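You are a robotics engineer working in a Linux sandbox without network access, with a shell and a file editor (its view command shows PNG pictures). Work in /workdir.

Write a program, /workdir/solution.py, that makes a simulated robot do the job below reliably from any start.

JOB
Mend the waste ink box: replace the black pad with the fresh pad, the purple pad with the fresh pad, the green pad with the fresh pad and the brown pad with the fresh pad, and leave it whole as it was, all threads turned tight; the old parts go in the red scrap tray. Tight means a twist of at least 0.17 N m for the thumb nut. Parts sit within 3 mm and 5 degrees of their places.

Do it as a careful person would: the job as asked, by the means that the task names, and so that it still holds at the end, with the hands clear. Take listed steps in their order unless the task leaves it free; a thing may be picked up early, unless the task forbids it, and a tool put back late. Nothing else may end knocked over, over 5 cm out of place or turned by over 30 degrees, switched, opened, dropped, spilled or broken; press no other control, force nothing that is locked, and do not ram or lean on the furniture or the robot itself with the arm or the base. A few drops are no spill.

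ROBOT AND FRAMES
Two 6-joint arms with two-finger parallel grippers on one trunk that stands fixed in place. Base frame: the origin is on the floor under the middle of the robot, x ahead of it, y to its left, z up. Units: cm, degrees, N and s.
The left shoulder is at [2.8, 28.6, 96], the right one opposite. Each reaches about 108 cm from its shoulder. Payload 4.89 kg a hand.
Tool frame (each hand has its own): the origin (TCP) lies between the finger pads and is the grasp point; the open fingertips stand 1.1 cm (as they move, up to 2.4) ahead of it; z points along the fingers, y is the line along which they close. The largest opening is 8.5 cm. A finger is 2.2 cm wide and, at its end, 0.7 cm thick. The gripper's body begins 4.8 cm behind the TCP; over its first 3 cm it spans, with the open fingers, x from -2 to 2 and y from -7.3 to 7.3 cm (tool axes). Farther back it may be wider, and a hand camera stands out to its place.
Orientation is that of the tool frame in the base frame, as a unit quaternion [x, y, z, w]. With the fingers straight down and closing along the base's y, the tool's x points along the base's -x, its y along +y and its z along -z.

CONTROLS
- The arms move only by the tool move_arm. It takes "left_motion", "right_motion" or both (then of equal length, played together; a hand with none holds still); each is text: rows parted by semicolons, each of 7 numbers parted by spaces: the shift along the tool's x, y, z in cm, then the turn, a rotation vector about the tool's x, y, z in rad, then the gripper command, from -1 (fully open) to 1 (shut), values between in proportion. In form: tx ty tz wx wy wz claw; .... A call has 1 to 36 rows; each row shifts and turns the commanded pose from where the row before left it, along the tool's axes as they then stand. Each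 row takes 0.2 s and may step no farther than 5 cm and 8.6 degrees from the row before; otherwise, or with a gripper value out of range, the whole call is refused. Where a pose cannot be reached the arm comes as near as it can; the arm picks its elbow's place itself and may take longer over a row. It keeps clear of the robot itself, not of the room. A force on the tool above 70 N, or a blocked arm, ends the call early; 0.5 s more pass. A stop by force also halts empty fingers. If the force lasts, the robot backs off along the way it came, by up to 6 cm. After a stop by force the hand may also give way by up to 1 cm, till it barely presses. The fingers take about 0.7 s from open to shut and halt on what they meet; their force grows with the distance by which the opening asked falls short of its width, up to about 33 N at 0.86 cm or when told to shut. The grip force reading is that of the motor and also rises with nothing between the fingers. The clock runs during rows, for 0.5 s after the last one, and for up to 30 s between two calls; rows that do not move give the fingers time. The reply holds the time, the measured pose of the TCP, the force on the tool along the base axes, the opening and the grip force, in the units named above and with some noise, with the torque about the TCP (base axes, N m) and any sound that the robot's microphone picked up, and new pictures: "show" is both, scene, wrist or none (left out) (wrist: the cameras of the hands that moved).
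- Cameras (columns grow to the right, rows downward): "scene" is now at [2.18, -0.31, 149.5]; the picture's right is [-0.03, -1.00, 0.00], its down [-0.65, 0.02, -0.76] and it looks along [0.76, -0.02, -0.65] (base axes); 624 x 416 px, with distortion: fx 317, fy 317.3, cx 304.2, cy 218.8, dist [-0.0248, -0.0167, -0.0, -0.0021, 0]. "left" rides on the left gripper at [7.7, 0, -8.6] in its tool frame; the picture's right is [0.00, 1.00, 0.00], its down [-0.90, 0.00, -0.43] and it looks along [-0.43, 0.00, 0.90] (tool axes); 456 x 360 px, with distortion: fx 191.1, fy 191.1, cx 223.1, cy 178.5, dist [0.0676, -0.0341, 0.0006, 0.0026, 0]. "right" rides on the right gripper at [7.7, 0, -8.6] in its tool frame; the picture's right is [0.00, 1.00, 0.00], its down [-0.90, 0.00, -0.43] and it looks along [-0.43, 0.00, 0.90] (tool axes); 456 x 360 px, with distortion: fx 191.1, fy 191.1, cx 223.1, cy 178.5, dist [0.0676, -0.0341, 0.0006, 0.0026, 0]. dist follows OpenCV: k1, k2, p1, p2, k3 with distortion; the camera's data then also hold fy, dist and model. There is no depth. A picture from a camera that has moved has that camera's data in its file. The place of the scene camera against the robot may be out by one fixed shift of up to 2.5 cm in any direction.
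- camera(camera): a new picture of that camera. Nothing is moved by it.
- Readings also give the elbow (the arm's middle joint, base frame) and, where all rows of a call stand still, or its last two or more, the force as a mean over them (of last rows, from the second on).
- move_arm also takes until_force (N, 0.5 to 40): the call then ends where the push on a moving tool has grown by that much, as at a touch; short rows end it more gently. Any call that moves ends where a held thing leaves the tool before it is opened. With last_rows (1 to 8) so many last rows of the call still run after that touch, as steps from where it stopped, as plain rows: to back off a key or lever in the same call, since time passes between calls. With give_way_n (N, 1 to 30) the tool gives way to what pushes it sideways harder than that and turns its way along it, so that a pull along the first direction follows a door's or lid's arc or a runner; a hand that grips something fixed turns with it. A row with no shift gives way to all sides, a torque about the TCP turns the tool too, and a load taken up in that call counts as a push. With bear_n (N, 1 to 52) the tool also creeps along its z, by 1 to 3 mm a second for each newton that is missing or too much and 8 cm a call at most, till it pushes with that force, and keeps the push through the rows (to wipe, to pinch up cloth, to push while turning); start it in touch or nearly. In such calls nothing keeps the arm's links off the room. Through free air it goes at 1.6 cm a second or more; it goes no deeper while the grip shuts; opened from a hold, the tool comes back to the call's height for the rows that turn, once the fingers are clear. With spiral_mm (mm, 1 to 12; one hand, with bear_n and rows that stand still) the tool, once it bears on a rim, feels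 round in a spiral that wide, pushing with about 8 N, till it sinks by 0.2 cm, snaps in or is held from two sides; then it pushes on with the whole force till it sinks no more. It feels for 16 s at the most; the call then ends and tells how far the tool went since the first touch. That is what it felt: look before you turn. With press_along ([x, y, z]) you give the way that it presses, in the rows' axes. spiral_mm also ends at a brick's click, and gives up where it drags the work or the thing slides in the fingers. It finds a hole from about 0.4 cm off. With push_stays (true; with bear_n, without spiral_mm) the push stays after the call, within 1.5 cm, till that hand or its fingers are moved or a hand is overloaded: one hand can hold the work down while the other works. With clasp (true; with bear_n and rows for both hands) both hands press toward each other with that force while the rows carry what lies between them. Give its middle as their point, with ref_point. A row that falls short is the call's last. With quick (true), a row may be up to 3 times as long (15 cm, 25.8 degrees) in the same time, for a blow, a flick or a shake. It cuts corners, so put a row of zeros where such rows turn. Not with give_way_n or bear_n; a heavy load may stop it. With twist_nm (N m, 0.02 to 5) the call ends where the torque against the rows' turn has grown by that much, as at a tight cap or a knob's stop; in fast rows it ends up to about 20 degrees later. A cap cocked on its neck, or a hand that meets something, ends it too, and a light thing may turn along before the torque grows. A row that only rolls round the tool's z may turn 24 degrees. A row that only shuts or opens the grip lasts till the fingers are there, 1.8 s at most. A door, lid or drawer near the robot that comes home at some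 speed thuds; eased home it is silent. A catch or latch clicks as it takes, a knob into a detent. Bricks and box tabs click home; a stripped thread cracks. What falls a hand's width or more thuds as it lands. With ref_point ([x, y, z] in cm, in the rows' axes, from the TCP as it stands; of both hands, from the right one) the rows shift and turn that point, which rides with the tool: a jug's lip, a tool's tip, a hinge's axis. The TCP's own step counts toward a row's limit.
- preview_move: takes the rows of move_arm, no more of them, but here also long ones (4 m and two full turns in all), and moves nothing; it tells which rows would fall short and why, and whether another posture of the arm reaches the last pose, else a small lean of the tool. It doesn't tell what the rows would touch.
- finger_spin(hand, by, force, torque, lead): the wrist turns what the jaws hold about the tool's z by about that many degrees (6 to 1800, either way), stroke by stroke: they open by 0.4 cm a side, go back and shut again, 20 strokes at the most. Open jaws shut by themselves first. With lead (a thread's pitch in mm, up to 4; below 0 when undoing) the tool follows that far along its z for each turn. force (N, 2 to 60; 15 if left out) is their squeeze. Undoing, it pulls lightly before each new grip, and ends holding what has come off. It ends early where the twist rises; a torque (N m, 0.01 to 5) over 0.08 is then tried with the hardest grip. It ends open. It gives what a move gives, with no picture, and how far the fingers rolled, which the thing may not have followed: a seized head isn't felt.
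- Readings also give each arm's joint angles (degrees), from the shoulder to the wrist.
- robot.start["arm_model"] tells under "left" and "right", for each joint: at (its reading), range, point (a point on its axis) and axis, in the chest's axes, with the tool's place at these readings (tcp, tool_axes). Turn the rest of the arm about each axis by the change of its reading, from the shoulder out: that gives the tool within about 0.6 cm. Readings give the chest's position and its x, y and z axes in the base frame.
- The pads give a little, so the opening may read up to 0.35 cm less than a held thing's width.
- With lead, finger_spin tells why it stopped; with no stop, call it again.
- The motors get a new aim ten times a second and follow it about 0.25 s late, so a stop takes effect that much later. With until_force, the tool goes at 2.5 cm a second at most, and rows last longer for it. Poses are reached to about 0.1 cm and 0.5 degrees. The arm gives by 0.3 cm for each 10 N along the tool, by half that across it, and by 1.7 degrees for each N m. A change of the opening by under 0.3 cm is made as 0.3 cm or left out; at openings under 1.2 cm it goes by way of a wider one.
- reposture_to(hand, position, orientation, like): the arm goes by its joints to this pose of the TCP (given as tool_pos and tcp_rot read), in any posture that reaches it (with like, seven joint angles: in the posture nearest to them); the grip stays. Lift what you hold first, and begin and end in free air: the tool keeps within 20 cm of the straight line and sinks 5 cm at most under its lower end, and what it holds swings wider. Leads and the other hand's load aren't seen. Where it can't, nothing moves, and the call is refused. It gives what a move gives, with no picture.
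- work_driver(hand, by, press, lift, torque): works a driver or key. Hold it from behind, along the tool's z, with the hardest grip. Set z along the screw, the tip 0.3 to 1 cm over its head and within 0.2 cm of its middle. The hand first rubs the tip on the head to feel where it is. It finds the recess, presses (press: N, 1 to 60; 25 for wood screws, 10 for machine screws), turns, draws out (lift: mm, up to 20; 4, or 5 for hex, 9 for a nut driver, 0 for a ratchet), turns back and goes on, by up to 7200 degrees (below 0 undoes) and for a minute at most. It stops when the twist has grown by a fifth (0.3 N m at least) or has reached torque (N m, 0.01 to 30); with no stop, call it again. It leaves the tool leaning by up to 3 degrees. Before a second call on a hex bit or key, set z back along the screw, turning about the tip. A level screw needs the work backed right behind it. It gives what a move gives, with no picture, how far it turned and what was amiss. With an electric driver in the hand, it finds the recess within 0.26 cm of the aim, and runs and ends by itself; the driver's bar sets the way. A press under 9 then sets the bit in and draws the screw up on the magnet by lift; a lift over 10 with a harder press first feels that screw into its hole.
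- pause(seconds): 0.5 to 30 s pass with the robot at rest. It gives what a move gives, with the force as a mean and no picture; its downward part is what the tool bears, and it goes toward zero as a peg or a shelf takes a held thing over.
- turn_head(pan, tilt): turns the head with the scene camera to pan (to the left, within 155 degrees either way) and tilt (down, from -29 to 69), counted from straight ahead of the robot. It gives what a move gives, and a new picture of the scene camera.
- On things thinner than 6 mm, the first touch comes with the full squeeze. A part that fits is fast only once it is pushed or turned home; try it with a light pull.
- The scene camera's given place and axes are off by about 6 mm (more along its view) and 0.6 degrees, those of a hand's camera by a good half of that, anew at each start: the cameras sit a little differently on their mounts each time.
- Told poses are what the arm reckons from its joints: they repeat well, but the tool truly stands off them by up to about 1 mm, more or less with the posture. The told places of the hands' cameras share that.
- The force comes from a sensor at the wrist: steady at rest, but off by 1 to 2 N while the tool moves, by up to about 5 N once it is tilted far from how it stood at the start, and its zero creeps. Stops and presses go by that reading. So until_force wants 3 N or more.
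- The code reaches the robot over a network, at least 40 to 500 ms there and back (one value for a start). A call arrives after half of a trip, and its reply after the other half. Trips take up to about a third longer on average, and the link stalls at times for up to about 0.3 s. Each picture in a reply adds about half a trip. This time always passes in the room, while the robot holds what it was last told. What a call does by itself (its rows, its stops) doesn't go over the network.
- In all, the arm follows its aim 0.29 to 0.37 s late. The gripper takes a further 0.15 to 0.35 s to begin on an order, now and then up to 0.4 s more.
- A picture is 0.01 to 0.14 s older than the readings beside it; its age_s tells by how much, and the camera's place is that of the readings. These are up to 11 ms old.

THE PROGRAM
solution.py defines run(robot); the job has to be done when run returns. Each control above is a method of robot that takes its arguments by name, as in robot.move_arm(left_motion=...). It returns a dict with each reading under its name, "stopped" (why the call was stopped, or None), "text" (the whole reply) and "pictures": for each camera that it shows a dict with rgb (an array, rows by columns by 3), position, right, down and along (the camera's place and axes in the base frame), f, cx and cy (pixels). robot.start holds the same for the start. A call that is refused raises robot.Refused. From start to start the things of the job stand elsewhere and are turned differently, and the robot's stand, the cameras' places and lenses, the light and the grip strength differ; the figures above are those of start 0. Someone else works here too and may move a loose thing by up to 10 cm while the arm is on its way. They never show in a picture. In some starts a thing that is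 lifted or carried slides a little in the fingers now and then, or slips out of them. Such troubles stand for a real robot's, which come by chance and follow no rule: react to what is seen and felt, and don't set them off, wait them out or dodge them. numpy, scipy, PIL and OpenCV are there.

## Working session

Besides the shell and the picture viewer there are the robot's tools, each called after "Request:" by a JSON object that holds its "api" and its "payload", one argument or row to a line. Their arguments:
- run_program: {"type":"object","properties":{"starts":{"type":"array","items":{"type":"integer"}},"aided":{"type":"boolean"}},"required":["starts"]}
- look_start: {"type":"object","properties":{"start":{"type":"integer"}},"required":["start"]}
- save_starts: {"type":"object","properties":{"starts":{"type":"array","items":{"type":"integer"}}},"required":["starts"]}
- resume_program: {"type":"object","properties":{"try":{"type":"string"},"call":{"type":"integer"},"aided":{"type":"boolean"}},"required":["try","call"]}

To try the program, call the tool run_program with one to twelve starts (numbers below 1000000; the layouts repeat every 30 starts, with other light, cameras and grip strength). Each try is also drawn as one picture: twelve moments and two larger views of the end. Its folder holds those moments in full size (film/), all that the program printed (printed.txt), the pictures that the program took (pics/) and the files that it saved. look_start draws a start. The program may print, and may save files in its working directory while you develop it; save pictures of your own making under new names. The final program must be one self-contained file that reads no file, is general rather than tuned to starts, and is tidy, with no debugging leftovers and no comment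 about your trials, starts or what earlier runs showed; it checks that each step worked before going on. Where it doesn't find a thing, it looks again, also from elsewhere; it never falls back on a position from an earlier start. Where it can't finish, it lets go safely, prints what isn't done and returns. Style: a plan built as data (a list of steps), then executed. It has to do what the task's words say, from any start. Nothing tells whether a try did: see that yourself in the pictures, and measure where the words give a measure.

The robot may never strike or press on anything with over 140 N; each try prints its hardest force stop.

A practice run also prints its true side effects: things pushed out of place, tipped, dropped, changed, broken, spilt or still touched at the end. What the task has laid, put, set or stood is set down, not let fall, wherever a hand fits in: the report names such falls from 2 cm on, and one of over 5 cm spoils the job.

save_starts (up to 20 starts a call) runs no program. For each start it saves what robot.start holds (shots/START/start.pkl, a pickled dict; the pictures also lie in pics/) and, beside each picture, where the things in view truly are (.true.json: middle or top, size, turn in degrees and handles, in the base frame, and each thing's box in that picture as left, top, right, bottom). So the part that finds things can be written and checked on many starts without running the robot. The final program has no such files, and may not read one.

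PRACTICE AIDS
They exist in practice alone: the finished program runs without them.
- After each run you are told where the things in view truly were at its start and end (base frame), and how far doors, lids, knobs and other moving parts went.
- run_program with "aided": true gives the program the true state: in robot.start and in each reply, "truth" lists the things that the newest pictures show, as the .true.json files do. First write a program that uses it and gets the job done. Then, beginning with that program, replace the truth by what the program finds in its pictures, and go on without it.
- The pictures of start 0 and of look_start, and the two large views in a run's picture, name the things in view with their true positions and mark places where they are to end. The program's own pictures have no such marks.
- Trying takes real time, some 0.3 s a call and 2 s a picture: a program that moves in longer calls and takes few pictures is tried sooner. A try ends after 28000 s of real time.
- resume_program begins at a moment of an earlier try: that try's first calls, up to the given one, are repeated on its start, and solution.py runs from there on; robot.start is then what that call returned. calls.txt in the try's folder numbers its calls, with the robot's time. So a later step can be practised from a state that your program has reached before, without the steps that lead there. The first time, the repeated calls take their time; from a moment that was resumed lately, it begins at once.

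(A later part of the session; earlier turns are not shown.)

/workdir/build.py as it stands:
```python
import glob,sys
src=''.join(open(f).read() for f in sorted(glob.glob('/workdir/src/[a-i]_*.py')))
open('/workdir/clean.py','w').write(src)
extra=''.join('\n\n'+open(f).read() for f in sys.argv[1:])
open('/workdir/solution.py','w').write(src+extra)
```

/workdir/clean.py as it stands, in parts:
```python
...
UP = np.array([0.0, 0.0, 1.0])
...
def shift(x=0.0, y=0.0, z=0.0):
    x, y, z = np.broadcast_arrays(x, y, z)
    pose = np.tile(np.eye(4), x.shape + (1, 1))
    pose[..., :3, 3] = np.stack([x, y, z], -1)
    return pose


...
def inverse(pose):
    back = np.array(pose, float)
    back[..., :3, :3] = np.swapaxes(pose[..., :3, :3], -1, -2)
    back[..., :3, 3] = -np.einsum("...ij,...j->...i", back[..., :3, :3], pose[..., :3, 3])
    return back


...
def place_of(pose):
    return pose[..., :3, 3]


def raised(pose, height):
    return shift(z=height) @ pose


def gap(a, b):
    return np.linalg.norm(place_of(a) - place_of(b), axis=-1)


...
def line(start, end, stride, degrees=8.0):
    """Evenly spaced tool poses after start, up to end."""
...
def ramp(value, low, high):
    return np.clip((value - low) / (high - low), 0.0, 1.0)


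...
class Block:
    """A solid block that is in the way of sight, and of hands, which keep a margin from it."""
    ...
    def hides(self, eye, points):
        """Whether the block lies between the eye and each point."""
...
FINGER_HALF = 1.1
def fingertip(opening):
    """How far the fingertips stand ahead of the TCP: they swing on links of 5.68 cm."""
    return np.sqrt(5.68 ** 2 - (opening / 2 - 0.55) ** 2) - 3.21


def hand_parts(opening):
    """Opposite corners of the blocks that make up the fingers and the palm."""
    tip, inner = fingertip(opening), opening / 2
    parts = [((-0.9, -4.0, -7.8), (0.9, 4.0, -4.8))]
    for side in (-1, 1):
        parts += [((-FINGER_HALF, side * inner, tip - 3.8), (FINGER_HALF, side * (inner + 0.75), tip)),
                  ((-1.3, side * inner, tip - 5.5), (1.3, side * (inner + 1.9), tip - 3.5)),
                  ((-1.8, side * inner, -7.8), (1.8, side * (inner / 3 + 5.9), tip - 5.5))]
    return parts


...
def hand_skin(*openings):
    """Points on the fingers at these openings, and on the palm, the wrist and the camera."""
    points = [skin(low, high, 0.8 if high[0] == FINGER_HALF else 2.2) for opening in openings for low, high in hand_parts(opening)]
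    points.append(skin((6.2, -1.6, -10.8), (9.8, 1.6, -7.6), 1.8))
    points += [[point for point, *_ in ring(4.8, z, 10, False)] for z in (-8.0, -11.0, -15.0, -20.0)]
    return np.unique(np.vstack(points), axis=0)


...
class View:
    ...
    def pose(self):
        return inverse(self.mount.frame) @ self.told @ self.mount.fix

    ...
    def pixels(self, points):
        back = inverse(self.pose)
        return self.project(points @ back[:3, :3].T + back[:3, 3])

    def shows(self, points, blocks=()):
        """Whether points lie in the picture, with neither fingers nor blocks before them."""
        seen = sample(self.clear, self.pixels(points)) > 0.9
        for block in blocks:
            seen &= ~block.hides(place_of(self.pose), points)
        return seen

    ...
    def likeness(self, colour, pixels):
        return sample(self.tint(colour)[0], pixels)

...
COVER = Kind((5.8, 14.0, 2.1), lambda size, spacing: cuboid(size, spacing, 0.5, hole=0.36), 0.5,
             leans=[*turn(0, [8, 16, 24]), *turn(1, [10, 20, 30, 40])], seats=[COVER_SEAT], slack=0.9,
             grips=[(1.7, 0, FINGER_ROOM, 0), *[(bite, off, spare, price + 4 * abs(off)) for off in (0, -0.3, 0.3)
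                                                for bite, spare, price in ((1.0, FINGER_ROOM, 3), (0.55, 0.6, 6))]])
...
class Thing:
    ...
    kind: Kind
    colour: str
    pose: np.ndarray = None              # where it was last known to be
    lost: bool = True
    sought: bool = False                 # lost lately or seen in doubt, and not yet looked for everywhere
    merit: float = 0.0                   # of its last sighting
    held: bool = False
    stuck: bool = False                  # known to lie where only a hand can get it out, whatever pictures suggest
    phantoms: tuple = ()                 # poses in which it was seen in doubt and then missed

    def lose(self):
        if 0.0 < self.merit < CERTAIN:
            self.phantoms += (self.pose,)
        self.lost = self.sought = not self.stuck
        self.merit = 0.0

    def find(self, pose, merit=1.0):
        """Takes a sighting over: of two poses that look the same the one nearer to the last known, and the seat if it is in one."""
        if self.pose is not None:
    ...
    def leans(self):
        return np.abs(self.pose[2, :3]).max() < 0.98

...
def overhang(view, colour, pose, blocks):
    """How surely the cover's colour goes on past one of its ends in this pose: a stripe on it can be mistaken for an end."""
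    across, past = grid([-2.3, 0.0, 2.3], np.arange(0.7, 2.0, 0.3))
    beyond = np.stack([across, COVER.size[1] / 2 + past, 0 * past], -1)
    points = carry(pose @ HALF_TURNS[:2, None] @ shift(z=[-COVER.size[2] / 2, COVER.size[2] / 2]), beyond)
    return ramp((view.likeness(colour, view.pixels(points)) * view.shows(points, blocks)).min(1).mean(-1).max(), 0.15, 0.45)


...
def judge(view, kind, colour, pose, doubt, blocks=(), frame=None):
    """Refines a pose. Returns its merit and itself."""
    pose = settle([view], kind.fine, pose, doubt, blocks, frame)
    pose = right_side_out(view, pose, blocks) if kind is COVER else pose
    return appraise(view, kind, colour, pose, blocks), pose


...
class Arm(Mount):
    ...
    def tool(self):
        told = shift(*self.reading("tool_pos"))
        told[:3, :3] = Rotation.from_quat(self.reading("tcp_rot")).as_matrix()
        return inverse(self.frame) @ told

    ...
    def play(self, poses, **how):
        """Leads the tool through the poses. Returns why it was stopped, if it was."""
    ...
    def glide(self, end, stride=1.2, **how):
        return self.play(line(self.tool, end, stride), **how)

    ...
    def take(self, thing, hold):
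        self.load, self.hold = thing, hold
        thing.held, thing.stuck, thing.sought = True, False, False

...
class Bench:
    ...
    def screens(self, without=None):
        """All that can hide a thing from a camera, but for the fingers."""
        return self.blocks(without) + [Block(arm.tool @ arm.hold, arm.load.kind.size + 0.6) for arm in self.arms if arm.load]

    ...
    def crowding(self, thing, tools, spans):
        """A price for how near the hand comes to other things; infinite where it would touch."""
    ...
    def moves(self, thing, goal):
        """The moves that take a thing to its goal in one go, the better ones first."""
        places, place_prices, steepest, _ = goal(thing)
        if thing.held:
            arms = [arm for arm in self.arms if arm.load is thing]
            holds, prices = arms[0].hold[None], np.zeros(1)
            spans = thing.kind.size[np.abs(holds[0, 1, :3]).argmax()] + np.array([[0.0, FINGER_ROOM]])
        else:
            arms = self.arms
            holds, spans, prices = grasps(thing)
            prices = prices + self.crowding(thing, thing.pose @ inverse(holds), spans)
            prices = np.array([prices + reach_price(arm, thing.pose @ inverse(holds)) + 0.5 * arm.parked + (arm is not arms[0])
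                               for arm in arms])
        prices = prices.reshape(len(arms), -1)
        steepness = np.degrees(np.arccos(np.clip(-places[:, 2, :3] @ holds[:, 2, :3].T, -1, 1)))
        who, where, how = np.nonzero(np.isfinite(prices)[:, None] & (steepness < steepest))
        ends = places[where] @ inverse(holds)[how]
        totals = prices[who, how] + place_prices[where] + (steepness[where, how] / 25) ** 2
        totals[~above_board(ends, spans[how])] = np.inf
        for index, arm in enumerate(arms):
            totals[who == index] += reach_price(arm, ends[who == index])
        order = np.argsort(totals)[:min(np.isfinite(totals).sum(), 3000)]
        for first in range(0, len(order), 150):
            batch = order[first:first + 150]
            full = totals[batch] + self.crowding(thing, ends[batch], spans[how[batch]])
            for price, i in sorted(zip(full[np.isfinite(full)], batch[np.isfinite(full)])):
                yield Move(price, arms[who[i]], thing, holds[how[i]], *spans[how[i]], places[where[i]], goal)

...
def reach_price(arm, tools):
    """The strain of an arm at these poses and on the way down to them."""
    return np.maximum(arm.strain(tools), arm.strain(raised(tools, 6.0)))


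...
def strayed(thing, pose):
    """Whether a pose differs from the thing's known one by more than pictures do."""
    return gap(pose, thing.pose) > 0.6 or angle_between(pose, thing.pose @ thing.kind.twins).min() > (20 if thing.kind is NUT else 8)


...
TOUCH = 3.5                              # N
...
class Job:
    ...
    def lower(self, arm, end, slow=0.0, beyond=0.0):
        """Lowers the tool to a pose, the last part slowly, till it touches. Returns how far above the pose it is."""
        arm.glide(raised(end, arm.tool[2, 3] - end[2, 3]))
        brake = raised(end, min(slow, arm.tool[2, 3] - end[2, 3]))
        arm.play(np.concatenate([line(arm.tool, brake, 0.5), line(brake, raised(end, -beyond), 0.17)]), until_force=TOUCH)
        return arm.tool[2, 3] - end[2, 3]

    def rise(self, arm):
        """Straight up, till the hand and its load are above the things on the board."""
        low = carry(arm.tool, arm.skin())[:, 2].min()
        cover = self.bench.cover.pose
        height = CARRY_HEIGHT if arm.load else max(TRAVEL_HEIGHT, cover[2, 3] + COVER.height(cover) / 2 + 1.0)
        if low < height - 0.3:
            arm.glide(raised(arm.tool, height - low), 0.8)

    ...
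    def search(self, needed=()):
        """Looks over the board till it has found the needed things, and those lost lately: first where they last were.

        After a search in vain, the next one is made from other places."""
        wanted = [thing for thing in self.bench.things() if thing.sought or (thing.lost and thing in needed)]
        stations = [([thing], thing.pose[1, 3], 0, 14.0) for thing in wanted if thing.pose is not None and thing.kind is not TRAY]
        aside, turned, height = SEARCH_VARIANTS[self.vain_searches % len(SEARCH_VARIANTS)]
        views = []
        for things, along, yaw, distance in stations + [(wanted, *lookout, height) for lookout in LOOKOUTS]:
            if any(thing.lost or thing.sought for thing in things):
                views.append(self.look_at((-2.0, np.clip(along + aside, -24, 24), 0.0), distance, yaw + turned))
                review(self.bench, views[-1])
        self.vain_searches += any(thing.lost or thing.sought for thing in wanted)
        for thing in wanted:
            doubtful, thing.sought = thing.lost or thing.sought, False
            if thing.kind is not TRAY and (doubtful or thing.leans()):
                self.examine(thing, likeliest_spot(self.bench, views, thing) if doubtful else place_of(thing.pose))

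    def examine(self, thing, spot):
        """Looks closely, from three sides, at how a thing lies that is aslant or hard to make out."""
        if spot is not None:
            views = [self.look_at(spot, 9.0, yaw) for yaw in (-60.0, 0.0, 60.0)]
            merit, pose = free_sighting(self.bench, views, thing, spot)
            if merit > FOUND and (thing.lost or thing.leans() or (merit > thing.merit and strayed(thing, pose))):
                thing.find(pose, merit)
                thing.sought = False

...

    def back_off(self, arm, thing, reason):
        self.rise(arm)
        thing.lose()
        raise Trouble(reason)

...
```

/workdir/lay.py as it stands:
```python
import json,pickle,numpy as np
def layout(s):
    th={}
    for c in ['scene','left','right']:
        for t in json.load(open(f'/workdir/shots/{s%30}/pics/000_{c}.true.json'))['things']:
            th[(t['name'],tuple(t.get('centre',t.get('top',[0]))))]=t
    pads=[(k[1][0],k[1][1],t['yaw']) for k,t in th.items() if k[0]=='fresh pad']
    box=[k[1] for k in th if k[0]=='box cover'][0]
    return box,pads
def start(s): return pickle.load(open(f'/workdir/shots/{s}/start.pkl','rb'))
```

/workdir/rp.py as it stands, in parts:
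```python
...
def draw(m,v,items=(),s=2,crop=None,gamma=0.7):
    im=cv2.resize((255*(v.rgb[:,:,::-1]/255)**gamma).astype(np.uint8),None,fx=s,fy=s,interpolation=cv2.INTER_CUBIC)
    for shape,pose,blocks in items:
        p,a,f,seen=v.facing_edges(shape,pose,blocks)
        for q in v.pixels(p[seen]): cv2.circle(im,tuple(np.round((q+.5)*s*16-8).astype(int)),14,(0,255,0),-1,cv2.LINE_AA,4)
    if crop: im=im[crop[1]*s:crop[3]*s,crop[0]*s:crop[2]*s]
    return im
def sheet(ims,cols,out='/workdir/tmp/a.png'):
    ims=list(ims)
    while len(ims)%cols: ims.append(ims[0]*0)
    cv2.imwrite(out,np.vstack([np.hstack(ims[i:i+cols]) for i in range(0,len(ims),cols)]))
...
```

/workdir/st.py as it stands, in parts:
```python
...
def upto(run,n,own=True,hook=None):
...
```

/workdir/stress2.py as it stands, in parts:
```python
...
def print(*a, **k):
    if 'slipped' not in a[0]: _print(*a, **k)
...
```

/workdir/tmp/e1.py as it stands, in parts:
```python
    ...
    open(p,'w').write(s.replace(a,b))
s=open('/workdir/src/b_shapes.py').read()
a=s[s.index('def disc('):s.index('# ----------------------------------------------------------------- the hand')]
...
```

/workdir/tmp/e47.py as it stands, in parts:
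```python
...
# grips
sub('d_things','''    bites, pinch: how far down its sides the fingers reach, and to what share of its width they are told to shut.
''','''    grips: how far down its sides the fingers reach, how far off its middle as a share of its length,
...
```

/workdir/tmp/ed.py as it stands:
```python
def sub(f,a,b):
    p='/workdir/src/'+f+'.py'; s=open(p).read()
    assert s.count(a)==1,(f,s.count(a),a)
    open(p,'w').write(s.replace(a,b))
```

```bash
cd /workdir; cat tmp/ed.py; cat stress2.py; cat mock3.py; ls; ls tmp | tail -50
```

```text
def sub(f,a,b):
    p='/workdir/src/'+f+'.py'; s=open(p).read()
    assert s.count(a)==1,(f,s.count(a),a)
    open(p,'w').write(s.replace(a,b))
# practice only: takes the cover and the nut on and off again and again, and lets them fall on the way
import zlib
ATTEMPTS = 8
_init, _take, _send, _carry0 = Job.__init__, Arm.take, Arm.send, Job.carry_out
S = {'armed': False, 'fuse': None}
def init(self, robot):
    _init(self, robot)
    S['rng'] = np.random.default_rng(zlib.crc32(np.array(robot.start['pictures']['scene']['position']).tobytes()))
def take(self, thing, hold):
    _take(self, thing, hold)
    S['fuse'] = int(S['rng'].integers(6, 19)) if S['armed'] else None
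def send(self, steps, **how):
    if self.load and S['fuse'] is not None and not how and len(steps) > 1:
        if S['fuse'] < len(steps):
            k, S['fuse'], S['armed'] = max(S['fuse'], 1), None, False
            _send(self, steps[:k])
            claw = 1 - 2 * min(self.reading('width') + 0.9, 8.5) / WIDEST
            r = self.robot.move_arm(**{f'{self.side}_motion': ';'.join(['0 0 0 0 0 0 %.4f' % claw] * 4)})
            t = [t['tilt'] for t in r.get('truth', []) if self.load.name in t['name']]
            print('[%s %s t%s @%d]' % (self.load.colour[0], np.round(place_of(self.tool @ self.hold)[:2]).astype(int).tolist(), t and t[0], self.robot.n), end=' ')
            return _send(self, np.zeros((1, 6)))
        S['fuse'] -= len(steps)
    return _send(self, steps, **how)
def carry0(self, step):
    S['armed'] = step.aim[0] in 'CN'
    return _carry0(self, step)
_print = print
def print(*a, **k):
    if 'slipped' not in a[0]: _print(*a, **k)
Job.__init__, Arm.take, Arm.send, Job.carry_out = init, take, send, carry0
OFF, ON = Step('Coff', Job.take_cover_off, Job.cover_off), Step('Con', Job.put_cover_on, Job.cover_on)
NON = Step('Non', lambda j: j.bring([j.bench.nut], j.bench.stud), Job.nut_on_stud)
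NOFF = Step('Noff', lambda j: j.bring([j.bench.nut], j.bench.aside), Job.nut_off)
PLAN[5:] = [PLAN[5], PLAN[6], ON, OFF, ON, OFF, ON, NON, NOFF, NON, PLAN[-1]]
# dry run of putting the cover on from odd poses
from mock import *
def dry3(n,seed):
    rng=np.random.default_rng(seed*100+n)
    b,pads=layout(n); rb=Fake(start(n)); j=Dry(rb); j.log=[]
    for a in j.arms: j.park(a); a.frame=shift(b[0],b[1],74.6)
    j.arms.sort(key=lambda arm: -arm.posture(tool_pose((0, 0, 10)))[0]); j.located=True; j.gauged=list(j.arms)
    B=j.bench; B.tray.pose,B.tray.lost=shift(-3.5,-21,1.4),False
    for t,bay in zip(B.fresh,BAYS): t.pose,t.lost=bay,False
    B.nut.pose=shift(2,-11,0.7)
    kind=rng.choice(['inv','edge','box','box','invbox'])
    sk=COVER.skin; sk=sk[(sk[:,2]>-1)|(np.abs(sk[:,0])>2.8)|(np.abs(sk[:,1])>6.9)]
    while True:
        if kind in('inv','edge'):
            rest={'inv':OVERTURNED,'edge':turn(1,90)}[kind]
            p=shift(*rng.uniform((-13,-9),(-4,16)),COVER.height(rest)/2)@turn(2,rng.normal(0,25)+180*rng.integers(2))@rest
            if room(carry(p,sk)[None],B.blocks(B.cover)[1:])[0]>-0.1: break
        else:
            lean=rng.uniform(15,60); rest=turn(1,-lean)@(OVERTURNED if kind=='invbox' else UPRIGHT)
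            p=shift(-12,rng.uniform(-3,8),COVER.height(rest)/2)@turn(2,rng.normal(0,6))@rest
            while room(carry(p,sk)[None],B.blocks(B.cover)[1:3]+[t.blocks()[0] for t in B.fresh])[0]>-0.12 and p[0,3]<0: p=shift(0.1)@p
            kind+='%.0f'%lean; break
    B.cover.pose=p
    t0=time.time()
    try:
        for _ in range(4):
            if not j.cover_on(): j.put_cover_on()
    except Trouble as e: j.log.append('FAIL %s'%e)
    print(n,np.round(b[:2]).astype(int),kind,np.round(place_of(p)[:2]),'%.0fs cpu'%(time.time()-t0),' '.join(j.log),j.cover_on(),flush=True)
if __name__=='__main__':
    for n in eval(sys.argv[1]): dry3(n,int(sys.argv[2]))
baseline_022.py
build.py
cand.py
cand2.py
clean.py
devlib.py
ds.py
ds2.py
ds3.py
ev.py
ev10.py
ev11.py
ev12.py
ev13.py
ev14.py
ev15.py
ev16.py
ev2.py
ev3.py
ev4.py
ev5.py
ev6.py
ev7.py
ev8.py
ev9.py
evp.py
evs.py
exp.py
fixes.pkl
gr.py
gr2.py
head.py
holds.py
lay.py
mock.py
mock2.py
mock3.py
mont.py
nat.py
pics
rp.py
runs
shots
solution.py
spy.py
src
src_010
src_014
src_015
src_016pre
src_019
src_020
src_021
src_022
st.py
start0
stress.py
stress2.py
t1.py
t2.py
t3.py
t4.py
t5.py
tmp
tr.py
tr2.py
vt.py
ds_015_start28.pkl
ds_015_start29.pkl
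ds_019_start30.pkl
ds_019_start31.pkl
ds_019_start32.pkl
ds_019_start33.pkl
ds_019_start34.pkl
ds_019_start35.pkl
ds_019_start36.pkl
ds_019_start37.pkl
ds_019_start38.pkl
ds_019_start39.pkl
ds_019_start40.pkl
ds_019_start41.pkl
ds_021_start55.pkl
e1.py
e2.py
e3.py
e4.py
e41.py
e42.py
e43.py
e44.py
e45.py
e46.py
e47.py
e48.py
e5.py
e6.py
e7.py
ed.py
ev.pkl
ev10.pkl
ev10.txt
ev11.pkl
ev9.pkl
f1.py
f2.py
m0.png
m1.png
m1.txt
m2.png
m2.txt
m3.png
mock_0,.txt
mock_15.txt
mock_23.txt
mock_8,.txt
n1.py
n2.py
```

```bash
cd /workdir; cat mock.py; cat mock2.py; cat spy.py
```

```text
# kinematic dry run of the planner: no physics, no pictures
import sys,time
from clean import *
import clean
from lay import *
class Fake:
    class Refused(Exception): pass
    def __init__(s,st):
        s.start=dict(st); s.rows=0; s.calls=0
        s.T={}
        for h in ('left','right'):
            T=shift(*st[h+'_tool_pos']); T[:3,:3]=Rotation.from_quat(st[h+'_tcp_rot']).as_matrix(); s.T[h]=T
    def move_arm(s,left_motion=None,right_motion=None,**kw):
        h='left' if left_motion else 'right'; rows=[list(map(float,r.split())) for r in (left_motion or right_motion).split(';')]
        assert len(rows)<=36
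        for r in rows:
            assert np.linalg.norm(r[:3])<=5 and (np.linalg.norm(r[3:6])<=np.radians(8.6) or (not any(r[:5]) and abs(r[5])<=np.radians(24))),r
            s.T[h]=s.T[h]@nudge(r[:6])
        s.rows+=len(rows); s.calls+=1
        return {h+'_tool_pos':place_of(s.T[h]).copy(),h+'_tcp_rot':Rotation.from_matrix(s.T[h][:3,:3]).as_quat(),h+'_width':(1-rows[-1][6])*4.25+0.4,'stopped':'twist' if 'twist_nm' in kw else None}
Arm.look=lambda s: s.send(np.zeros((1,6))) and None
clean.review=lambda *a: False
clean.regauge=lambda *a: False
clean.judge=lambda *a: (1.0,a[3])
class Dry(Job):
    def feel_nut(s,arm,doubt): Job.go(s,arm,tool_pose((0,0,10))); return 0.6
    def tighten(s,arm): s.grip_nut(arm,0,s.stroke_middle(arm)+60,1.5); arm.swing(-120); arm.grip(3.8); s.rise(arm); return .3
    def lower(s,arm,end,slow=0,beyond=0): return Job.lower(s,arm,end,slow,0)
    def nut_is_fast(s,arm): arm.glide(raised(arm.tool,1.2)); return False
    def put(s,move):
        Job.put(s,move)
        end=move.place@inverse(move.hold)
        s.log.append('%s%s%s(%.0f,%.0f)%.0f'%(move.arm.side[0].upper(),'*' if 'preparations' in move.goal.__qualname__ else ':',move.thing.colour[:3],*place_of(move.place)[:2],np.degrees(np.arccos(-end[2,2]))))
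def dry(n,rng=None,verbose=False):
    b,pads=layout(n); rb=Fake(start(n)); j=Dry(rb); j.log=[]
    for a in j.arms: j.park(a); a.frame=shift(b[0],b[1],74.6)
    j.arms.sort(key=lambda arm: -arm.posture(tool_pose((0, 0, 10)))[0]); j.located=True
    for a in j.arms:
        j.look_at((-2.0, 0.0, 0.0), 21.5, arms=[a]); [j.look_at((0.0, 0.0, RIM_HEIGHT), 9.0, yaw, [a]) for yaw in (-80.0, 0.0, 80.0)]; j.gauged.append(a)
    for (da,dy,h) in SEARCH_VARIANTS:
        for along,yaw in LOOKOUTS: j.look_at((-2.0, np.clip(along+da,-24,24), 0.0), h, yaw+dy)
        for along in range(-24,25,8): j.look_at((-2.0, along, 0.0), 14.0, dy)
    rb.rows=rb.calls=0
    B=j.bench
    B.tray.pose,B.tray.lost=shift(-3.5,-21,1.4),False
    for t,(x,y,w) in zip(B.fresh,pads): t.pose,t.lost=shift(x-b[0],y-b[1],1.9)@turn(2,w+90),False
    order=[3,2,1,0]
    if rng is not None:
        order=rng.permutation(4)
        for t in rng.choice(B.fresh,2):
            for _ in range(100):
                rest=PAD.rests[rng.choice([0,0,1,2])]
                p=shift(*(place_of(t.pose)[:2]+rng.uniform(-8,8,2)),PAD.height(rest)/2)@turn(2,rng.uniform(0,360))@rest
                if (place_of(p)[:2]>BOARD_LOW+1).all() and (place_of(p)[:2]<BOARD_HIGH-1).all() and room(carry(p,PAD.skin)[None],B.blocks(t)[1:])[0]>0.5: t.pose=p; break
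    def tell(s):
        for c,i in zip(OLD_COLOURS,order): B.bays[c]=BAYS[i]; B.old[c]=Thing(c+' pad',PAD,c,BAYS[i],lost=False,stuck=True)
    t0=time.time()
    for step in PLAN[4:]:
        act=tell if step.action is Job.tell_pads_apart else step.action
        try: act(j,*step.about)
        except Trouble as e: j.log.append('FAIL %s: %s'%(step.aim,e)); break
        if not step.check(j,*step.about) and 'screw' not in step.aim: j.log.append('CHECK '+step.aim); break
    print(n,np.round(b[:2]).astype(int),'%.0fs cpu %.0fs sim'%(time.time()-t0,rb.rows*.2+rb.calls*.8),' '.join(j.log),flush=True)
    return j
if __name__=='__main__':
    for n in eval(sys.argv[1]): dry(n,np.random.default_rng(int(sys.argv[2])*100+n) if len(sys.argv)>2 else None)
# dry run of righting the nut from odd poses
from mock import *
def dry2(n,seed):
    rng=np.random.default_rng(seed*100+n)
    b,pads=layout(n); rb=Fake(start(n)); j=Dry(rb); j.log=[]
    for a in j.arms: j.park(a); a.frame=shift(b[0],b[1],74.6)
    j.arms.sort(key=lambda arm: -arm.posture(tool_pose((0, 0, 10)))[0]); j.located=True; j.gauged=list(j.arms)
    B=j.bench; B.tray.pose,B.tray.lost=shift(-3.5,-21,1.4),False
    for t,bay in zip(B.fresh,BAYS): t.pose,t.lost=bay,False
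    kind=rng.choice(['stud','inv','flank','lean','tray'])
    rest={'stud':OVERTURNED,'inv':OVERTURNED,'flank':ON_FLANK,'lean':turn(0,42),'tray':OVERTURNED}[kind]
    while True:
        p=shift(*rng.uniform(BOARD_LOW+1.3,BOARD_HIGH-1.3),{'flank':1.2,'lean':1.0}.get(kind,0.7))@turn(2,rng.uniform(0,360))@rest
        if kind=='tray': p=shift(*rng.uniform((-10.5,-26),(3.5,-16)),1.1)@rest; break
        if room(carry(p,NUT.skin)[None],B.blocks(B.nut)[1:])[0]>0.1: break
    B.nut.pose=NUT_SEAT@OVERTURNED if kind=='stud' else p; p=B.nut.pose
    t0=time.time()
    try: j.screw_nut_on()
    except Trouble as e: j.log.append('FAIL %s'%e)
    print(n,np.round(b[:2]).astype(int),kind,np.round(place_of(p)[:2]),'%.0fs cpu'%(time.time()-t0),' '.join(j.log),flush=True)
if __name__=='__main__':
    for n in eval(sys.argv[1]): dry2(n,int(sys.argv[2]))
import pickle, time, traceback
class Spy:
    def __init__(s, robot):
        s.robot, s.start, s.Refused, s.n = robot, robot.start, robot.Refused, 0
        s.f = open('log.pkl', 'wb'); pickle.dump(('start', {}, robot.start), s.f); s.t = 0
    def __getattr__(s, name):
        def call(**kw):
            r = getattr(s.robot, name)(**kw); s.n += 1; s.t = r.get('t', s.t)
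            pickle.dump((name, kw, r), s.f); s.f.flush()
            return r
        return call
_run, _carry = run, Job.carry_out
def _carry_out(self, step):
    ok = _carry(self, step)
    if not ok or 'scrap' not in step.aim: print('%s@%d/%.0f' % (step.aim.split()[0] if ok else 'FAILED ' + step.aim, self.robot.n, self.robot.t), end=' ')
    return ok
Job.carry_out = _carry_out
def run(robot):
    try: _run(Spy(robot))
    except Exception: print(traceback.format_exc()[-1200:])
```

```bash
cd /workdir; cp -r src src_023; cat tmp/ed.py - > tmp/e49.py <<'E'
# 1. the link behind each finger
sub('b_shapes','''                  ((-1.3, side * inner, tip - 5.5)''','''                  ((-0.75, side * (inner + 0.75), tip - 3.5), (0.75, side * (inner + 1.35), tip - 0.55)),
                  ((-1.3, side * inner, tip - 5.5)''')
sub('b_shapes','''0.8 if high[0] == FINGER_HALF else 2.2)''','''0.8 if high[2] > -1.0 else 2.2)''')
# 2. failed grips
sub('d_things','''    phantoms: tuple = ()                 # poses in which it was seen in doubt and then missed
''','''    phantoms: tuple = ()                 # poses in which it was seen in doubt and then missed
    misses: tuple = ()                   # tool poses in which gripping it has failed since it was last held
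''')
sub('f_arm','''        thing.held, thing.stuck, thing.sought = True, False, False''','''        thing.held, thing.stuck, thing.sought, thing.misses = True, False, False, ()''')
sub('g_bench','''            prices = prices + self.crowding(thing, thing.pose @ inverse(holds), spans)
            prices = np.array([prices + reach_price(arm, thing.pose @ inverse(holds)) + 0.5 * arm.parked + (arm is not arms[0])
                               for arm in arms])
''','''            tools = thing.pose @ inverse(holds)
            prices = prices + self.crowding(thing, tools, spans)
            for miss in thing.misses:
                prices += 3.0 * (gap(tools, miss) < 2.0) * (np.abs(tools[:, :3, 1] @ miss[:3, 1]) > 0.8)
            prices = np.array([prices + reach_price(arm, tools) + 0.5 * arm.parked + (arm is not arms[0]) for arm in arms])
''')
sub('h_job','''    def back_off(self, arm, thing, reason):
        self.rise(arm)
''','''    def back_off(self, arm, thing, reason):
        thing.misses += (arm.tool,)
        self.rise(arm)
''')
sub('h_job','''(doubtful or thing.leans()):''','''(doubtful or thing.leans() or thing.misses):''')
sub('h_job','''(thing.lost or thing.leans() or (merit > thing.merit and strayed(thing, pose))):''','''(thing.lost or thing.leans() or (strayed(thing, pose) and (thing.misses or merit > thing.merit))):''')
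# 3. in the plane of the fingers
sub('a_geom','''def gap(a, b):''','''def withdrawn(tool, height):
    """The tool raised by a height, at first in the plane of its fingers, so that they slide along what lies between them."""
    way = UP - tool[2, 1] * tool[:3, 1]
    x, y = np.multiply.outer(way[:2] / way[2], np.minimum(height, 2.5))
    return shift(x, y, height) @ tool


def stages(start, end, stride):
    """Evenly spaced values after start, up to end."""
    return np.linspace(start, end, max(1, int(np.ceil(abs(end - start) / stride))) + 1)[1:]


def gap(a, b):''')
sub('h_job','''        arm.glide(raised(end, arm.tool[2, 3] - end[2, 3]))
        brake = raised(end, min(slow, arm.tool[2, 3] - end[2, 3]))
        arm.play(np.concatenate([line(arm.tool, brake, 0.5), line(brake, raised(end, -beyond), 0.17)]), until_force=TOUCH)
''','''        height = arm.tool[2, 3] - end[2, 3]
        brake = min(slow, height)
        arm.glide(withdrawn(end, height))
        arm.play(withdrawn(end, np.concatenate([stages(height, brake, 0.5), stages(brake, -beyond, 0.17)])), until_force=TOUCH)
''')
sub('h_job','''            arm.glide(raised(arm.tool, height - low), 0.8)''','''            arm.play((raised if arm.load else withdrawn)(arm.tool, stages(0.0, height - low, 0.8)))''')
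# 4. overhang only beside the cover's own outline
sub('d_things','''    return ramp((view.likeness(colour, view.pixels(points)) * view.shows(points, blocks)).min(1).mean(-1).max(), 0.15, 0.45)''',
'''    eye = place_of(view.pose)
    beside = view.shows(points, blocks) & ~Block(pose, COVER.size).hides(eye, 2 * points - eye)
    return ramp((view.likeness(colour, view.pixels(points)) * beside).min(1).mean(-1).max(), 0.15, 0.45)''')
E
python3 tmp/e49.py && python3 build.py stress2.py spy.py; cat ev16.py; ls runs | tail -8; python3 -c "
from clean import *
for o in (0,3,8.5): print(o,fingertip(o),[(np.round(h,2).tolist()) for l,h in hand_parts(o)[:5]], len(hand_skin(o)))"
```

```text
import sys,rp,numpy as np
from st import *
def hook(m,rb,job):
    fs,ls,rc=m.free_sighting,m.likeliest_spot,m.recheck
    def f(b,vs,t,s):
        r=fs(b,vs,t,s); print(rb.n,'free',t.colour,'spot',np.round(s,1),'merit %.2f'%r[0],np.round(m.place_of(r[1]),1),'up',np.round(r[1][2,:3],2),[round(float(m.appraise(v,t.kind,t.colour,r[1],b.screens(t))),2) for v in vs]); return r
    def l(b,vs,t):
        r=ls(b,vs,t)
        if r is None: print(rb.n,'no spot',t.colour)
        return r
    def c(b,v,t,exactly):
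        if t.colour=='blue' and rb.n>lo:
            me,p=m.judge(v,t.kind,t.colour,t.pose,m.IN_PLACE,b.screens(t)); print(rb.n,'recheck %.2f overhang %.2f'%(me,m.overhang(v,'blue',p,b.screens(t))),np.round(m.place_of(t.pose),1),np.round(t.pose[2,:3],2))
        return rc(b,v,t,exactly)
    m.free_sighting,m.likeliest_spot,m.recheck=f,l,c
run,lo,hi=sys.argv[1].split(':'); lo=int(lo)
upto(run,int(hi),hook=hook)
022_start67
022_start68
023_start69
023_start70
023_start71
023_start72
023_start73
023_start74
0 2.4433087656698884 [[0.9, 4.0, -4.8], [1.1, -0.75, 2.44], [0.75, -1.35, 1.89], [1.3, -1.9, -1.06], [1.8, -5.9, -3.06]] 329
3 2.389991071421454 [[0.9, 4.0, -4.8], [1.1, -2.25, 2.39], [0.75, -2.85, 1.84], [1.3, -3.4, -1.11], [1.8, -6.4, -3.11]] 370
8.5 1.0995707442853284 [[0.9, 4.0, -4.8], [1.1, -5.0, 1.1], [0.75, -5.6, 0.55], [1.3, -6.15, -2.4], [1.8, -7.32, -4.4]] 334
```

```bash
cd /workdir; export OMP_NUM_THREADS=1 OPENBLAS_NUM_THREADS=1; sed -i 's/0.8 if high\[2\] > -1.0 else 2.2/0.8 if high[2] > 0 else 2.2/' src/b_shapes.py; python3 build.py stress2.py spy.py; cat rp.py st.py; cat runs/023_start74/printed.txt | head -20
```

```text
# offline replay of a logged run, with the source that the run used (or the present one)
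import sys,pickle,glob,types,numpy as np,cv2
def read(run):
    f=open(glob.glob(f'/workdir/runs/{run}/log.pkl')[0],'rb'); out=[]
    while True:
        try: out.append(pickle.load(f))
        except EOFError: return out
def source(run=None):
    src=open(f'/workdir/runs/{run}/solution.py').read().split('import pickle, time, traceback')[0] if run else open('/workdir/clean.py').read()
    m=types.ModuleType('sol'); sys.modules['sol']=m; m.print=lambda *a,**k:None; exec(compile(src,'sol','exec'),m.__dict__); return m
class End(BaseException): pass
class Replay:
    class Refused(Exception): pass
    def __init__(s,log): s.log=log; s.n=0; s.start=log[0][2]; s.truth=[]
    def __getattr__(s,name):
        def call(**kw):
            s.n+=1
            if s.n>=len(s.log): raise End('end of log')
            nm,k,r=s.log[s.n]
            if nm!=name or set(k)!=set(kw): raise End(f'diverged at {s.n}: {nm} {list(k)} / {name} {list(kw)}')
            if r.get('pictures'): s.truth=r.get('truth',[])
            s.last=r
            return r
        return call
def brief(log,a,b):
    from scipy.spatial.transform import Rotation as R
    for i in range(a,min(b+1,len(log))):
        nm,k,r=log[i]; h='left' if 'left_motion' in k else 'right'
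        if nm!='move_arm': print(i,nm); continue
        rows=k[h+'_motion'].split(';'); e=(R.from_quat(r[h+'_tcp_rot'])*R.from_quat([0,1,0,0]).inv()).as_euler('ZYX',degrees=True)
        ex=[f'{a}={v}' for a,v in r.items() if not a.startswith(('left_','right_','chest','head')) and 'joints allow' not in a and a not in('t','text','pictures','stopped','truth')]
        print(i,'%.0f'%r['t'],h[0],len(rows),{a:v for a,v in k.items() if 'motion' not in a} or '',r[h+'_tool_pos'],'%.1f %.1f %.1f'%tuple(e),'F',r[h+'_wrist_force'],'Tz',r[h+'_torque'][2],'w %.2f/%.2f'%(r[h+'_width'],(1-float(rows[-1].split()[6]))*4.25),'gf',r[h+'_grasp_force'],(r['stopped'] or '')[:150],*ex)
def draw(m,v,items=(),s=2,crop=None,gamma=0.7):
    im=cv2.resize((255*(v.rgb[:,:,::-1]/255)**gamma).astype(np.uint8),None,fx=s,fy=s,interpolation=cv2.INTER_CUBIC)
    for shape,pose,blocks in items:
        p,a,f,seen=v.facing_edges(shape,pose,blocks)
        for q in v.pixels(p[seen]): cv2.circle(im,tuple(np.round((q+.5)*s*16-8).astype(int)),14,(0,255,0),-1,cv2.LINE_AA,4)
    if crop: im=im[crop[1]*s:crop[3]*s,crop[0]*s:crop[2]*s]
    return im
def sheet(ims,cols,out='/workdir/tmp/a.png'):
    ims=list(ims)
    while len(ims)%cols: ims.append(ims[0]*0)
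    cv2.imwrite(out,np.vstack([np.hstack(ims[i:i+cols]) for i in range(0,len(ims),cols)]))
def pics(log,ns,s=1.5,cols=3):
    ims=[]
    for n in ns:
        p=list(log[n][2]['pictures'].values())[0]
        im=cv2.resize((255*(np.asarray(p['rgb'])[:,:,::-1]/255)**.7).astype(np.uint8),(int(456*s),int(360*s)),interpolation=cv2.INTER_CUBIC); cv2.putText(im,str(n),(3,16),0,.6,(0,255,255),1); ims.append(im)
    sheet(ims,cols)
def trace(run,own=True,lo=0,hi=9999,show=(),quiet=False):
    log=read(run); m=source(run if own else None); rb=Replay(log); ims=[]; rec=[]
    review=m.Job.review; judge=m.judge; depth=[0]; notes=[]
    def j(view,kind,colour,pose,doubt,blocks=()):
        r=judge(view,kind,colour,pose,doubt,blocks)
        if sys._getframe(1).f_code.co_name=='review': notes.append((colour,r[0],r[1]))
        return r
    m.judge=j
    def err(view,colour,pose):
        name={'white':'fresh pad','blue':'box cover','yellow':'thumb nut','red':'scrap tray'}.get(colour,colour+' pad')
        p=m.place_of(view.mount.frame@pose); c=[np.array(t['centre']) for t in rb.truth if t['name']==name]
        return min((p-x for x in c),key=np.linalg.norm) if c else np.full(3,np.nan)
    def rv(self,view,target=None):
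        notes.clear(); was=[t for t in self.bench.things() if t.lost]
        r=review(self,view,target)
        for c,me,p in notes: rec.append((rb.n,c,me,err(view,c,p),target is not None and target.colour==c and m.gap(target.pose,p)<1))
        if lo<=rb.n<=hi and not quiet:
            print(rb.n,'moved' if r else '',' '.join('%s%s %.2f/%.2f'%('*' if target and target.colour==c and m.gap(target.pose,p)<1 else '',c[:3],me,np.linalg.norm(err(view,c,p))) for c,me,p in notes),
              *['LOST '+t.colour for t in self.bench.things() if t.lost],*['FOUND %s %.2f'%(t.colour,np.linalg.norm(err(view,t.colour,t.pose))) for t in was if not t.lost])
        if rb.n in show: ims.append(draw(m,view,[(t.kind.fine,t.pose,self.bench.blocks(t)) for t in self.bench.things() if t.pose is not None and not t.held]))
        if rb.n>hi: raise End('')
        return r
    m.Job.review=rv
    try: m.run(rb)
    except End as e: print(e)
    if ims: sheet(ims,2)
    return rec
# replays a run up to a call and returns (module, job, replay)
import rp,sys,numpy as np
def upto(run,n,own=True,hook=None):
    log=rp.read(run)[:n+1]; m=rp.source(run if own else None); rb=rp.Replay(log); job=[]
    init=m.Job.__init__
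    def ini(s,r): init(s,r); job.append(s)
    m.Job.__init__=ini
    if hook: hook(m,rb,job)
    try: m.run(rb)
    except rp.End as e: pass
    return m,job[0],rb
def state(m,j):
    for t in j.bench.things():
        print(' ',t.colour,'lost' if t.lost else '','held' if t.held else '',None if t.pose is None else (np.round(m.place_of(t.pose),2).tolist(),np.round(m.Rotation.from_matrix(t.pose[:3,:3]).as_euler('ZYX',degrees=True),1).tolist()))
find@5/7 measure@18/30 measure@27/51 find@33/94 take@92/212 take@106/246 tell@108/251 [b [-1, 9] t90 @117] While trying to Con: the cover is nowhere to be seen
While trying to Con: the cover can't be brought to its place
While trying to Con: the cover is nowhere to be seen
While trying to Con: the cover can't be brought to its place
While trying to Con: the cover is nowhere to be seen
While trying to Con: the cover is nowhere to be seen
While trying to Con: the cover is nowhere to be seen
FAILED Con@854/3077 Not done: Con; Coff; Con; Coff; Con; Non; Noff; Non.
```

```bash
cd /workdir; export OMP_NUM_THREADS=1 OPENBLAS_NUM_THREADS=1; cat > ev17.py <<'E'
import sys,rp,numpy as np
from st import *
import clean
def hook(m,rb,job):
    rc=m.recheck
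    def c(b,v,t,exactly):
        if t.colour=='blue' and rb.n>lo:
            me,p=m.judge(v,t.kind,t.colour,t.pose,m.IN_PLACE,b.screens(t)); print(rb.n,'recheck %.2f overhang %.2f new %.2f'%(me,m.overhang(v,'blue',p,b.screens(t)),clean.overhang(v,'blue',p,b.screens(t))),np.round(m.place_of(t.pose),1),np.round(t.pose[2,:3],2))
            ims.append(rp.draw(m,v,[(t.kind.fine,p,b.screens(t))]))
        return rc(b,v,t,exactly)
    m.recheck=c
run,lo,hi=sys.argv[1].split(':'); lo=int(lo); ims=[]
upto(run,int(hi),hook=hook)
rp.sheet(ims[:2],2)
E
time python3 ev17.py 023_start74:117:240
```

```text
140 recheck 0.25 overhang 1.00 new 0.00 [-5.6  8.5  2.9] [-1.   -0.    0.01]
162 recheck 0.25 overhang 1.00 new 0.00 [-5.6  8.5  2.9] [-1.   -0.    0.01]
184 recheck 0.25 overhang 1.00 new 0.00 [-5.6  8.5  2.9] [-1.   -0.    0.01]
226 recheck 0.25 overhang 1.00 new 0.00 [-5.6  8.5  2.9] [-1.   -0.01  0.  ]
real	4m24.947s
user	4m25.510s
sys	0m3.212s
```

```bash
cd /workdir; export OMP_NUM_THREADS=1 OPENBLAS_NUM_THREADS=1; cat tmp/ed.py - > tmp/e50.py <<'E'
sub('d_things','''    eye = place_of(view.pose)
    beside = view.shows(points, blocks) & ~Block(pose, COVER.size).hides(eye, 2 * points - eye)
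    return ramp((view.likeness(colour, view.pixels(points)) * beside).min(1).mean(-1).max(), 0.15, 0.45)''',
'''    eye = place_of(view.pose)
    beside = ~Block(pose, COVER.size).hides(eye, 2 * points - eye).all(1)
    shown = (view.likeness(colour, view.pixels(points)) * view.shows(points, blocks)).min(1)
    return ramp((shown * beside).mean(-1).max(), 0.15, 0.45)''')
E
python3 tmp/e50.py; python3 build.py stress2.py spy.py; (python3 ev17.py 023_start74:117:142 > tmp/o1.txt; python3 mock3.py "range(0,30,2)" 1 > tmp/m3.txt; python3 mock2.py "range(0,30)" 1 > tmp/m2.txt) & python3 mock.py "range(0,30)" > tmp/m1.txt; wait; cat tmp/o1.txt; cut -c1-230 tmp/m1.txt
```

```text
140 recheck 0.25 overhang 1.00 new 0.00 [-5.6  8.5  2.9] [-1.   -0.    0.01]
0 [87 -3] 11s cpu 356s sim R:yel(-7,-9)0 L:blu(2,17)7 R:bla(-10,-20)14 R:whi(0,5)14 R:pur(-3,-17)7 R:whi(0,2)7 R:gre(2,-20)0 R:whi(0,-2)21 R:bro(-6,-24)0 L:whi(0,-5)21 L:blu(0,0)14 R:yel(0,0)0
1 [ 82 -13] 10s cpu 331s sim R:yel(-7,-9)0 R:blu(0,22)7 R:bla(-10,-20)0 R:whi(0,5)0 R:pur(-6,-20)0 R:whi(0,2)7 R:gre(-3,-20)0 R:whi(0,-2)0 R:bro(1,-20)0 R:whi(0,-5)7 R:blu(0,0)7 R:yel(0,0)0
2 [87  2] 11s cpu 394s sim L:yel(-7,-9)0 L:blu(-6,15)7 L:bla(-10,-20)14 L:whi(0,5)0 L:pur(-6,-20)14 L:whi(0,2)7 R:gre(3,-20)7 L:whi(0,-2)7 R:bro(-1,-20)7 L*whi(-10,-2)0 L:whi(0,-5)14 L:blu(0,0)7 L:yel(0,0)0
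3 [82 -8] 10s cpu 341s sim R:yel(0,-11)0 R:blu(-10,8)0 R:bla(-10,-20)0 R:whi(0,5)0 R:pur(-6,-20)0 R:whi(0,2)0 R:gre(-3,-20)0 R:whi(0,-2)7 R:bro(1,-20)0 L:whi(0,-5)14 R:blu(0,0)0 R:yel(0,0)0
4 [ 77 -13] 10s cpu 336s sim R:yel(-7,-9)0 R:blu(-8,16)0 R:bla(-10,-20)0 R:whi(0,5)0 R:pur(-6,-20)0 R:whi(0,2)0 R:gre(-3,-20)0 R:whi(0,-2)0 R:bro(1,-20)0 R:whi(0,-5)7 R:blu(0,0)0 R:yel(0,0)0
5 [87 -3] 10s cpu 347s sim R:yel(-7,-9)0 R:blu(-8,9)0 R:bla(-10,-20)14 R:whi(0,5)14 R:pur(-3,-17)7 R:whi(0,2)7 R:gre(2,-20)0 R:whi(0,-2)14 R:bro(-6,-24)0 L:whi(0,-5)21 R:blu(0,0)7 R:yel(0,0)0
6 [87 -3] 10s cpu 345s sim R:yel(-7,-9)0 R:blu(-11,22)14 R:bla(-10,-20)14 R:whi(0,5)14 R:pur(-3,-17)7 R:whi(0,2)7 R:gre(2,-20)0 R:whi(0,-2)14 R:bro(-6,-24)0 L:whi(0,-5)21 R:blu(0,0)14 R:yel(0,0)0
7 [77  2] 11s cpu 372s sim L:yel(-7,-9)0 L:blu(-2,17)0 L:bla(-6,-17)0 L:whi(0,5)0 L:pur(-6,-20)0 L:whi(0,2)0 L:gre(-1,-20)7 L:whi(0,-2)0 L:bro(-7,-25)7 L*whi(-10,-2)0 L:whi(0,-5)0 L:blu(0,0)0 L:yel(0,0)0
8 [82 -3] 10s cpu 356s sim R:yel(-7,-9)0 R:blu(-10,2)0 R:bla(-6,-17)0 R:whi(0,5)14 R:pur(-1,-20)0 R:whi(0,2)14 R:gre(3,-20)0 L:whi(0,-2)7 R:bro(-5,-24)0 L:whi(0,-5)7 R:blu(0,0)0 R:yel(0,0)0
9 [87  2] 10s cpu 361s sim L:yel(-7,-9)0 L:blu(-11,10)7 L:bla(-10,-20)14 L:whi(0,5)0 L:pur(-6,-20)14 L:whi(0,2)7 R:gre(3,-20)7 L:whi(0,-2)7 R:bro(-1,-20)7 L:whi(0,-5)14 L:blu(0,0)7 L:yel(0,0)0
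10 [87 -8] 9s cpu 330s sim R:yel(-7,-9)0 R:blu(-7,16)0 R:bla(-10,-20)7 R:whi(0,5)7 R:pur(-6,-20)0 R:whi(0,2)0 R:gre(-3,-20)0 R:whi(0,-2)7 R:bro(1,-20)0 R:whi(0,-5)14 R:blu(0,0)0 R:yel(0,0)0
11 [82 -3] 11s cpu 368s sim R:yel(-7,-9)0 R:blu(-10,9)0 R:bla(-6,-17)0 R:whi(0,5)0 R:pur(-1,-20)0 R:whi(0,2)0 R:gre(3,-20)0 R:whi(0,-2)14 R:bro(-5,-24)0 L*whi(-10,-2)0 R:whi(0,-5)0 R:blu(0,0)0 R:yel(0,0)0
12 [77  7] 9s cpu 342s sim L:yel(-7,-9)0 L:blu(-11,1)0 L:bla(-6,-17)0 L:whi(0,5)0 L:pur(-1,-20)0 L:whi(0,2)0 L:gre(-6,-25)0 L:whi(0,-2)0 L:bro(2,-20)7 L:whi(0,-5)0 L:blu(0,0)0 L:yel(0,0)0
13 [87 -8] 10s cpu 363s sim R:yel(-7,-9)0 R:blu(-11,14)0 R:bla(-10,-20)7 R:whi(0,5)7 R:pur(-6,-20)0 R:whi(0,2)7 R:gre(-3,-20)0 R:whi(0,-2)7 R:bro(1,-20)0 L*whi(-10,-2)0 R:whi(0,-5)0 R:blu(0,0)0 R:yel(0,0)0
14 [77  7] 9s cpu 345s sim L:yel(-7,-9)0 L:blu(-2,20)7 L:bla(-6,-17)0 L:whi(0,5)0 L:pur(-1,-20)0 L:whi(0,2)0 L:gre(-6,-25)0 L:whi(0,-2)0 L:bro(2,-20)7 L:whi(0,-5)0 L:blu(0,0)0 L:yel(0,0)0
15 [82 -8] 9s cpu 337s sim R:yel(-7,-9)0 R:blu(1,19)14 R:bla(-10,-20)0 R:whi(0,5)0 R:pur(-6,-20)0 R:whi(0,2)0 R:gre(-3,-20)0 R:whi(0,-2)0 R:bro(1,-20)0 R:whi(0,-5)14 R:blu(0,0)14 R:yel(0,0)0
16 [ 87 -13] 10s cpu 360s sim R:yel(-7,-9)0 R:blu(-11,1)0 R:bla(-10,-20)0 R:whi(0,5)0 R:pur(-6,-20)0 R:whi(0,2)0 R:gre(-3,-20)0 R:whi(0,-2)21 R:bro(1,-20)0 L*whi(-10,14)0 R:whi(0,-5)0 R:blu(0,0)0 R:yel(0,0)0
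17 [82  2] 9s cpu 349s sim L:yel(-7,-9)0 L:blu(-10,2)0 L:bla(-6,-17)7 L:whi(0,5)0 L:pur(-7,-20)7 L:whi(0,2)0 L:gre(-1,-20)14 L:whi(0,-2)0 R:bro(3,-20)0 L:whi(0,-5)0 L:blu(0,0)0 L:yel(0,0)0
18 [77  7] 9s cpu 346s sim L:yel(-7,-9)0 L:blu(-7,11)0 L:bla(-6,-17)0 L:whi(0,5)0 L:pur(-1,-20)0 L:whi(0,2)0 L:gre(-6,-25)0 L:whi(0,-2)0 L:bro(2,-20)7 L:whi(0,-5)7 L:blu(0,0)0 L:yel(0,0)0
19 [82  2] 9s cpu 364s sim L:yel(-7,-9)0 L:blu(-5,17)0 L:bla(-6,-17)7 L:whi(0,5)0 L:pur(-7,-20)7 L:whi(0,2)0 L:gre(-1,-20)14 L:whi(0,-2)0 R:bro(3,-20)0 L:whi(0,-5)7 L:blu(0,0)0 L:yel(0,0)0
20 [82  2] 9s cpu 355s sim L:yel(-7,-9)0 L:blu(-6,14)0 L:bla(-6,-17)7 L:whi(0,5)0 L:pur(-7,-20)7 L:whi(0,2)0 L:gre(-1,-20)14 L:whi(0,-2)0 R:bro(3,-20)0 L:whi(0,-5)0 L:blu(0,0)0 L:yel(0,0)0
21 [77 -8] 9s cpu 332s sim R:yel(-7,-9)0 R:blu(-12,-5)0 R:bla(-10,-20)0 R:whi(0,5)0 R:pur(-6,-20)0 R:whi(0,2)0 R:gre(-3,-20)0 R:whi(0,-2)0 R:bro(1,-20)0 R:whi(0,-5)7 R:blu(0,0)0 R:yel(0,0)0
22 [82  2] 9s cpu 347s sim L:yel(-7,-9)0 L:blu(-12,-5)0 L:bla(-6,-17)7 L:whi(0,5)0 L:pur(-7,-20)7 L:whi(0,2)0 L:gre(-1,-20)14 L:whi(0,-2)0 R:bro(3,-20)0 L:whi(0,-5)0 L:blu(0,0)0 L:yel(0,0)0
23 [87  2] 10s cpu 365s sim L:yel(-7,-9)0 L:blu(-11,20)7 L:bla(-10,-20)14 L:whi(0,5)0 L:pur(-6,-20)14 L:whi(0,2)7 R:gre(3,-20)7 L:whi(0,-2)7 R:bro(-1,-20)7 L:whi(0,-5)21 L:blu(0,0)7 L:yel(0,0)0
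24 [87 -8] 9s cpu 329s sim R:yel(-7,-9)0 R:blu(-11,1)0 R:bla(-10,-20)7 R:whi(0,5)7 R:pur(-6,-20)0 R:whi(0,2)0 R:gre(-3,-20)0 R:whi(0,-2)14 R:bro(1,-20)0 R:whi(0,-5)14 R:blu(0,0)0 R:yel(0,0)0
25 [87 -3] 9s cpu 365s sim R:yel(-7,-9)0 R:blu(-10,2)7 R:bla(-10,-20)14 R:whi(0,5)14 R:pur(-3,-17)7 L:whi(0,2)14 R:gre(2,-20)0 L:whi(0,-2)14 R:bro(-6,-24)0 L:whi(0,-5)21 R:blu(0,0)7 R:yel(0,0)0
26 [77 -8] 9s cpu 332s sim R:yel(0,-11)0 R:blu(-10,15)0 R:bla(-10,-20)0 R:whi(0,5)0 R:pur(-6,-20)0 R:whi(0,2)0 R:gre(-3,-20)0 R:whi(0,-2)0 R:bro(1,-20)0 R:whi(0,-5)7 R:blu(0,0)0 R:yel(0,0)0
27 [87  2] 9s cpu 360s sim L:yel(-7,-9)0 L:blu(-11,1)7 L:bla(-10,-20)14 L:whi(0,5)0 L:pur(-6,-20)14 L:whi(0,2)7 R:gre(3,-20)7 L:whi(0,-2)14 R:bro(-1,-20)7 L:whi(0,-5)14 L:blu(0,0)7 L:yel(0,0)0
28 [87  2] 9s cpu 364s sim L:yel(-7,-9)0 L:blu(-2,14)7 L:bla(-10,-20)14 L:whi(0,5)0 L:pur(-6,-20)14 L:whi(0,2)7 R:gre(3,-20)7 L:whi(0,-2)7 R:bro(-1,-20)7 R:whi(0,-5)7 L:blu(0,0)7 L:yel(0,0)0
29 [82  2] 9s cpu 347s sim L:yel(-7,-9)0 L:blu(-12,-5)0 L:bla(-6,-17)7 L:whi(0,5)0 L:pur(-7,-20)7 L:whi(0,2)0 L:gre(-1,-20)14 L:whi(0,-2)0 R:bro(3,-20)0 L:whi(0,-5)0 L:blu(0,0)0 L:yel(0,0)0
```

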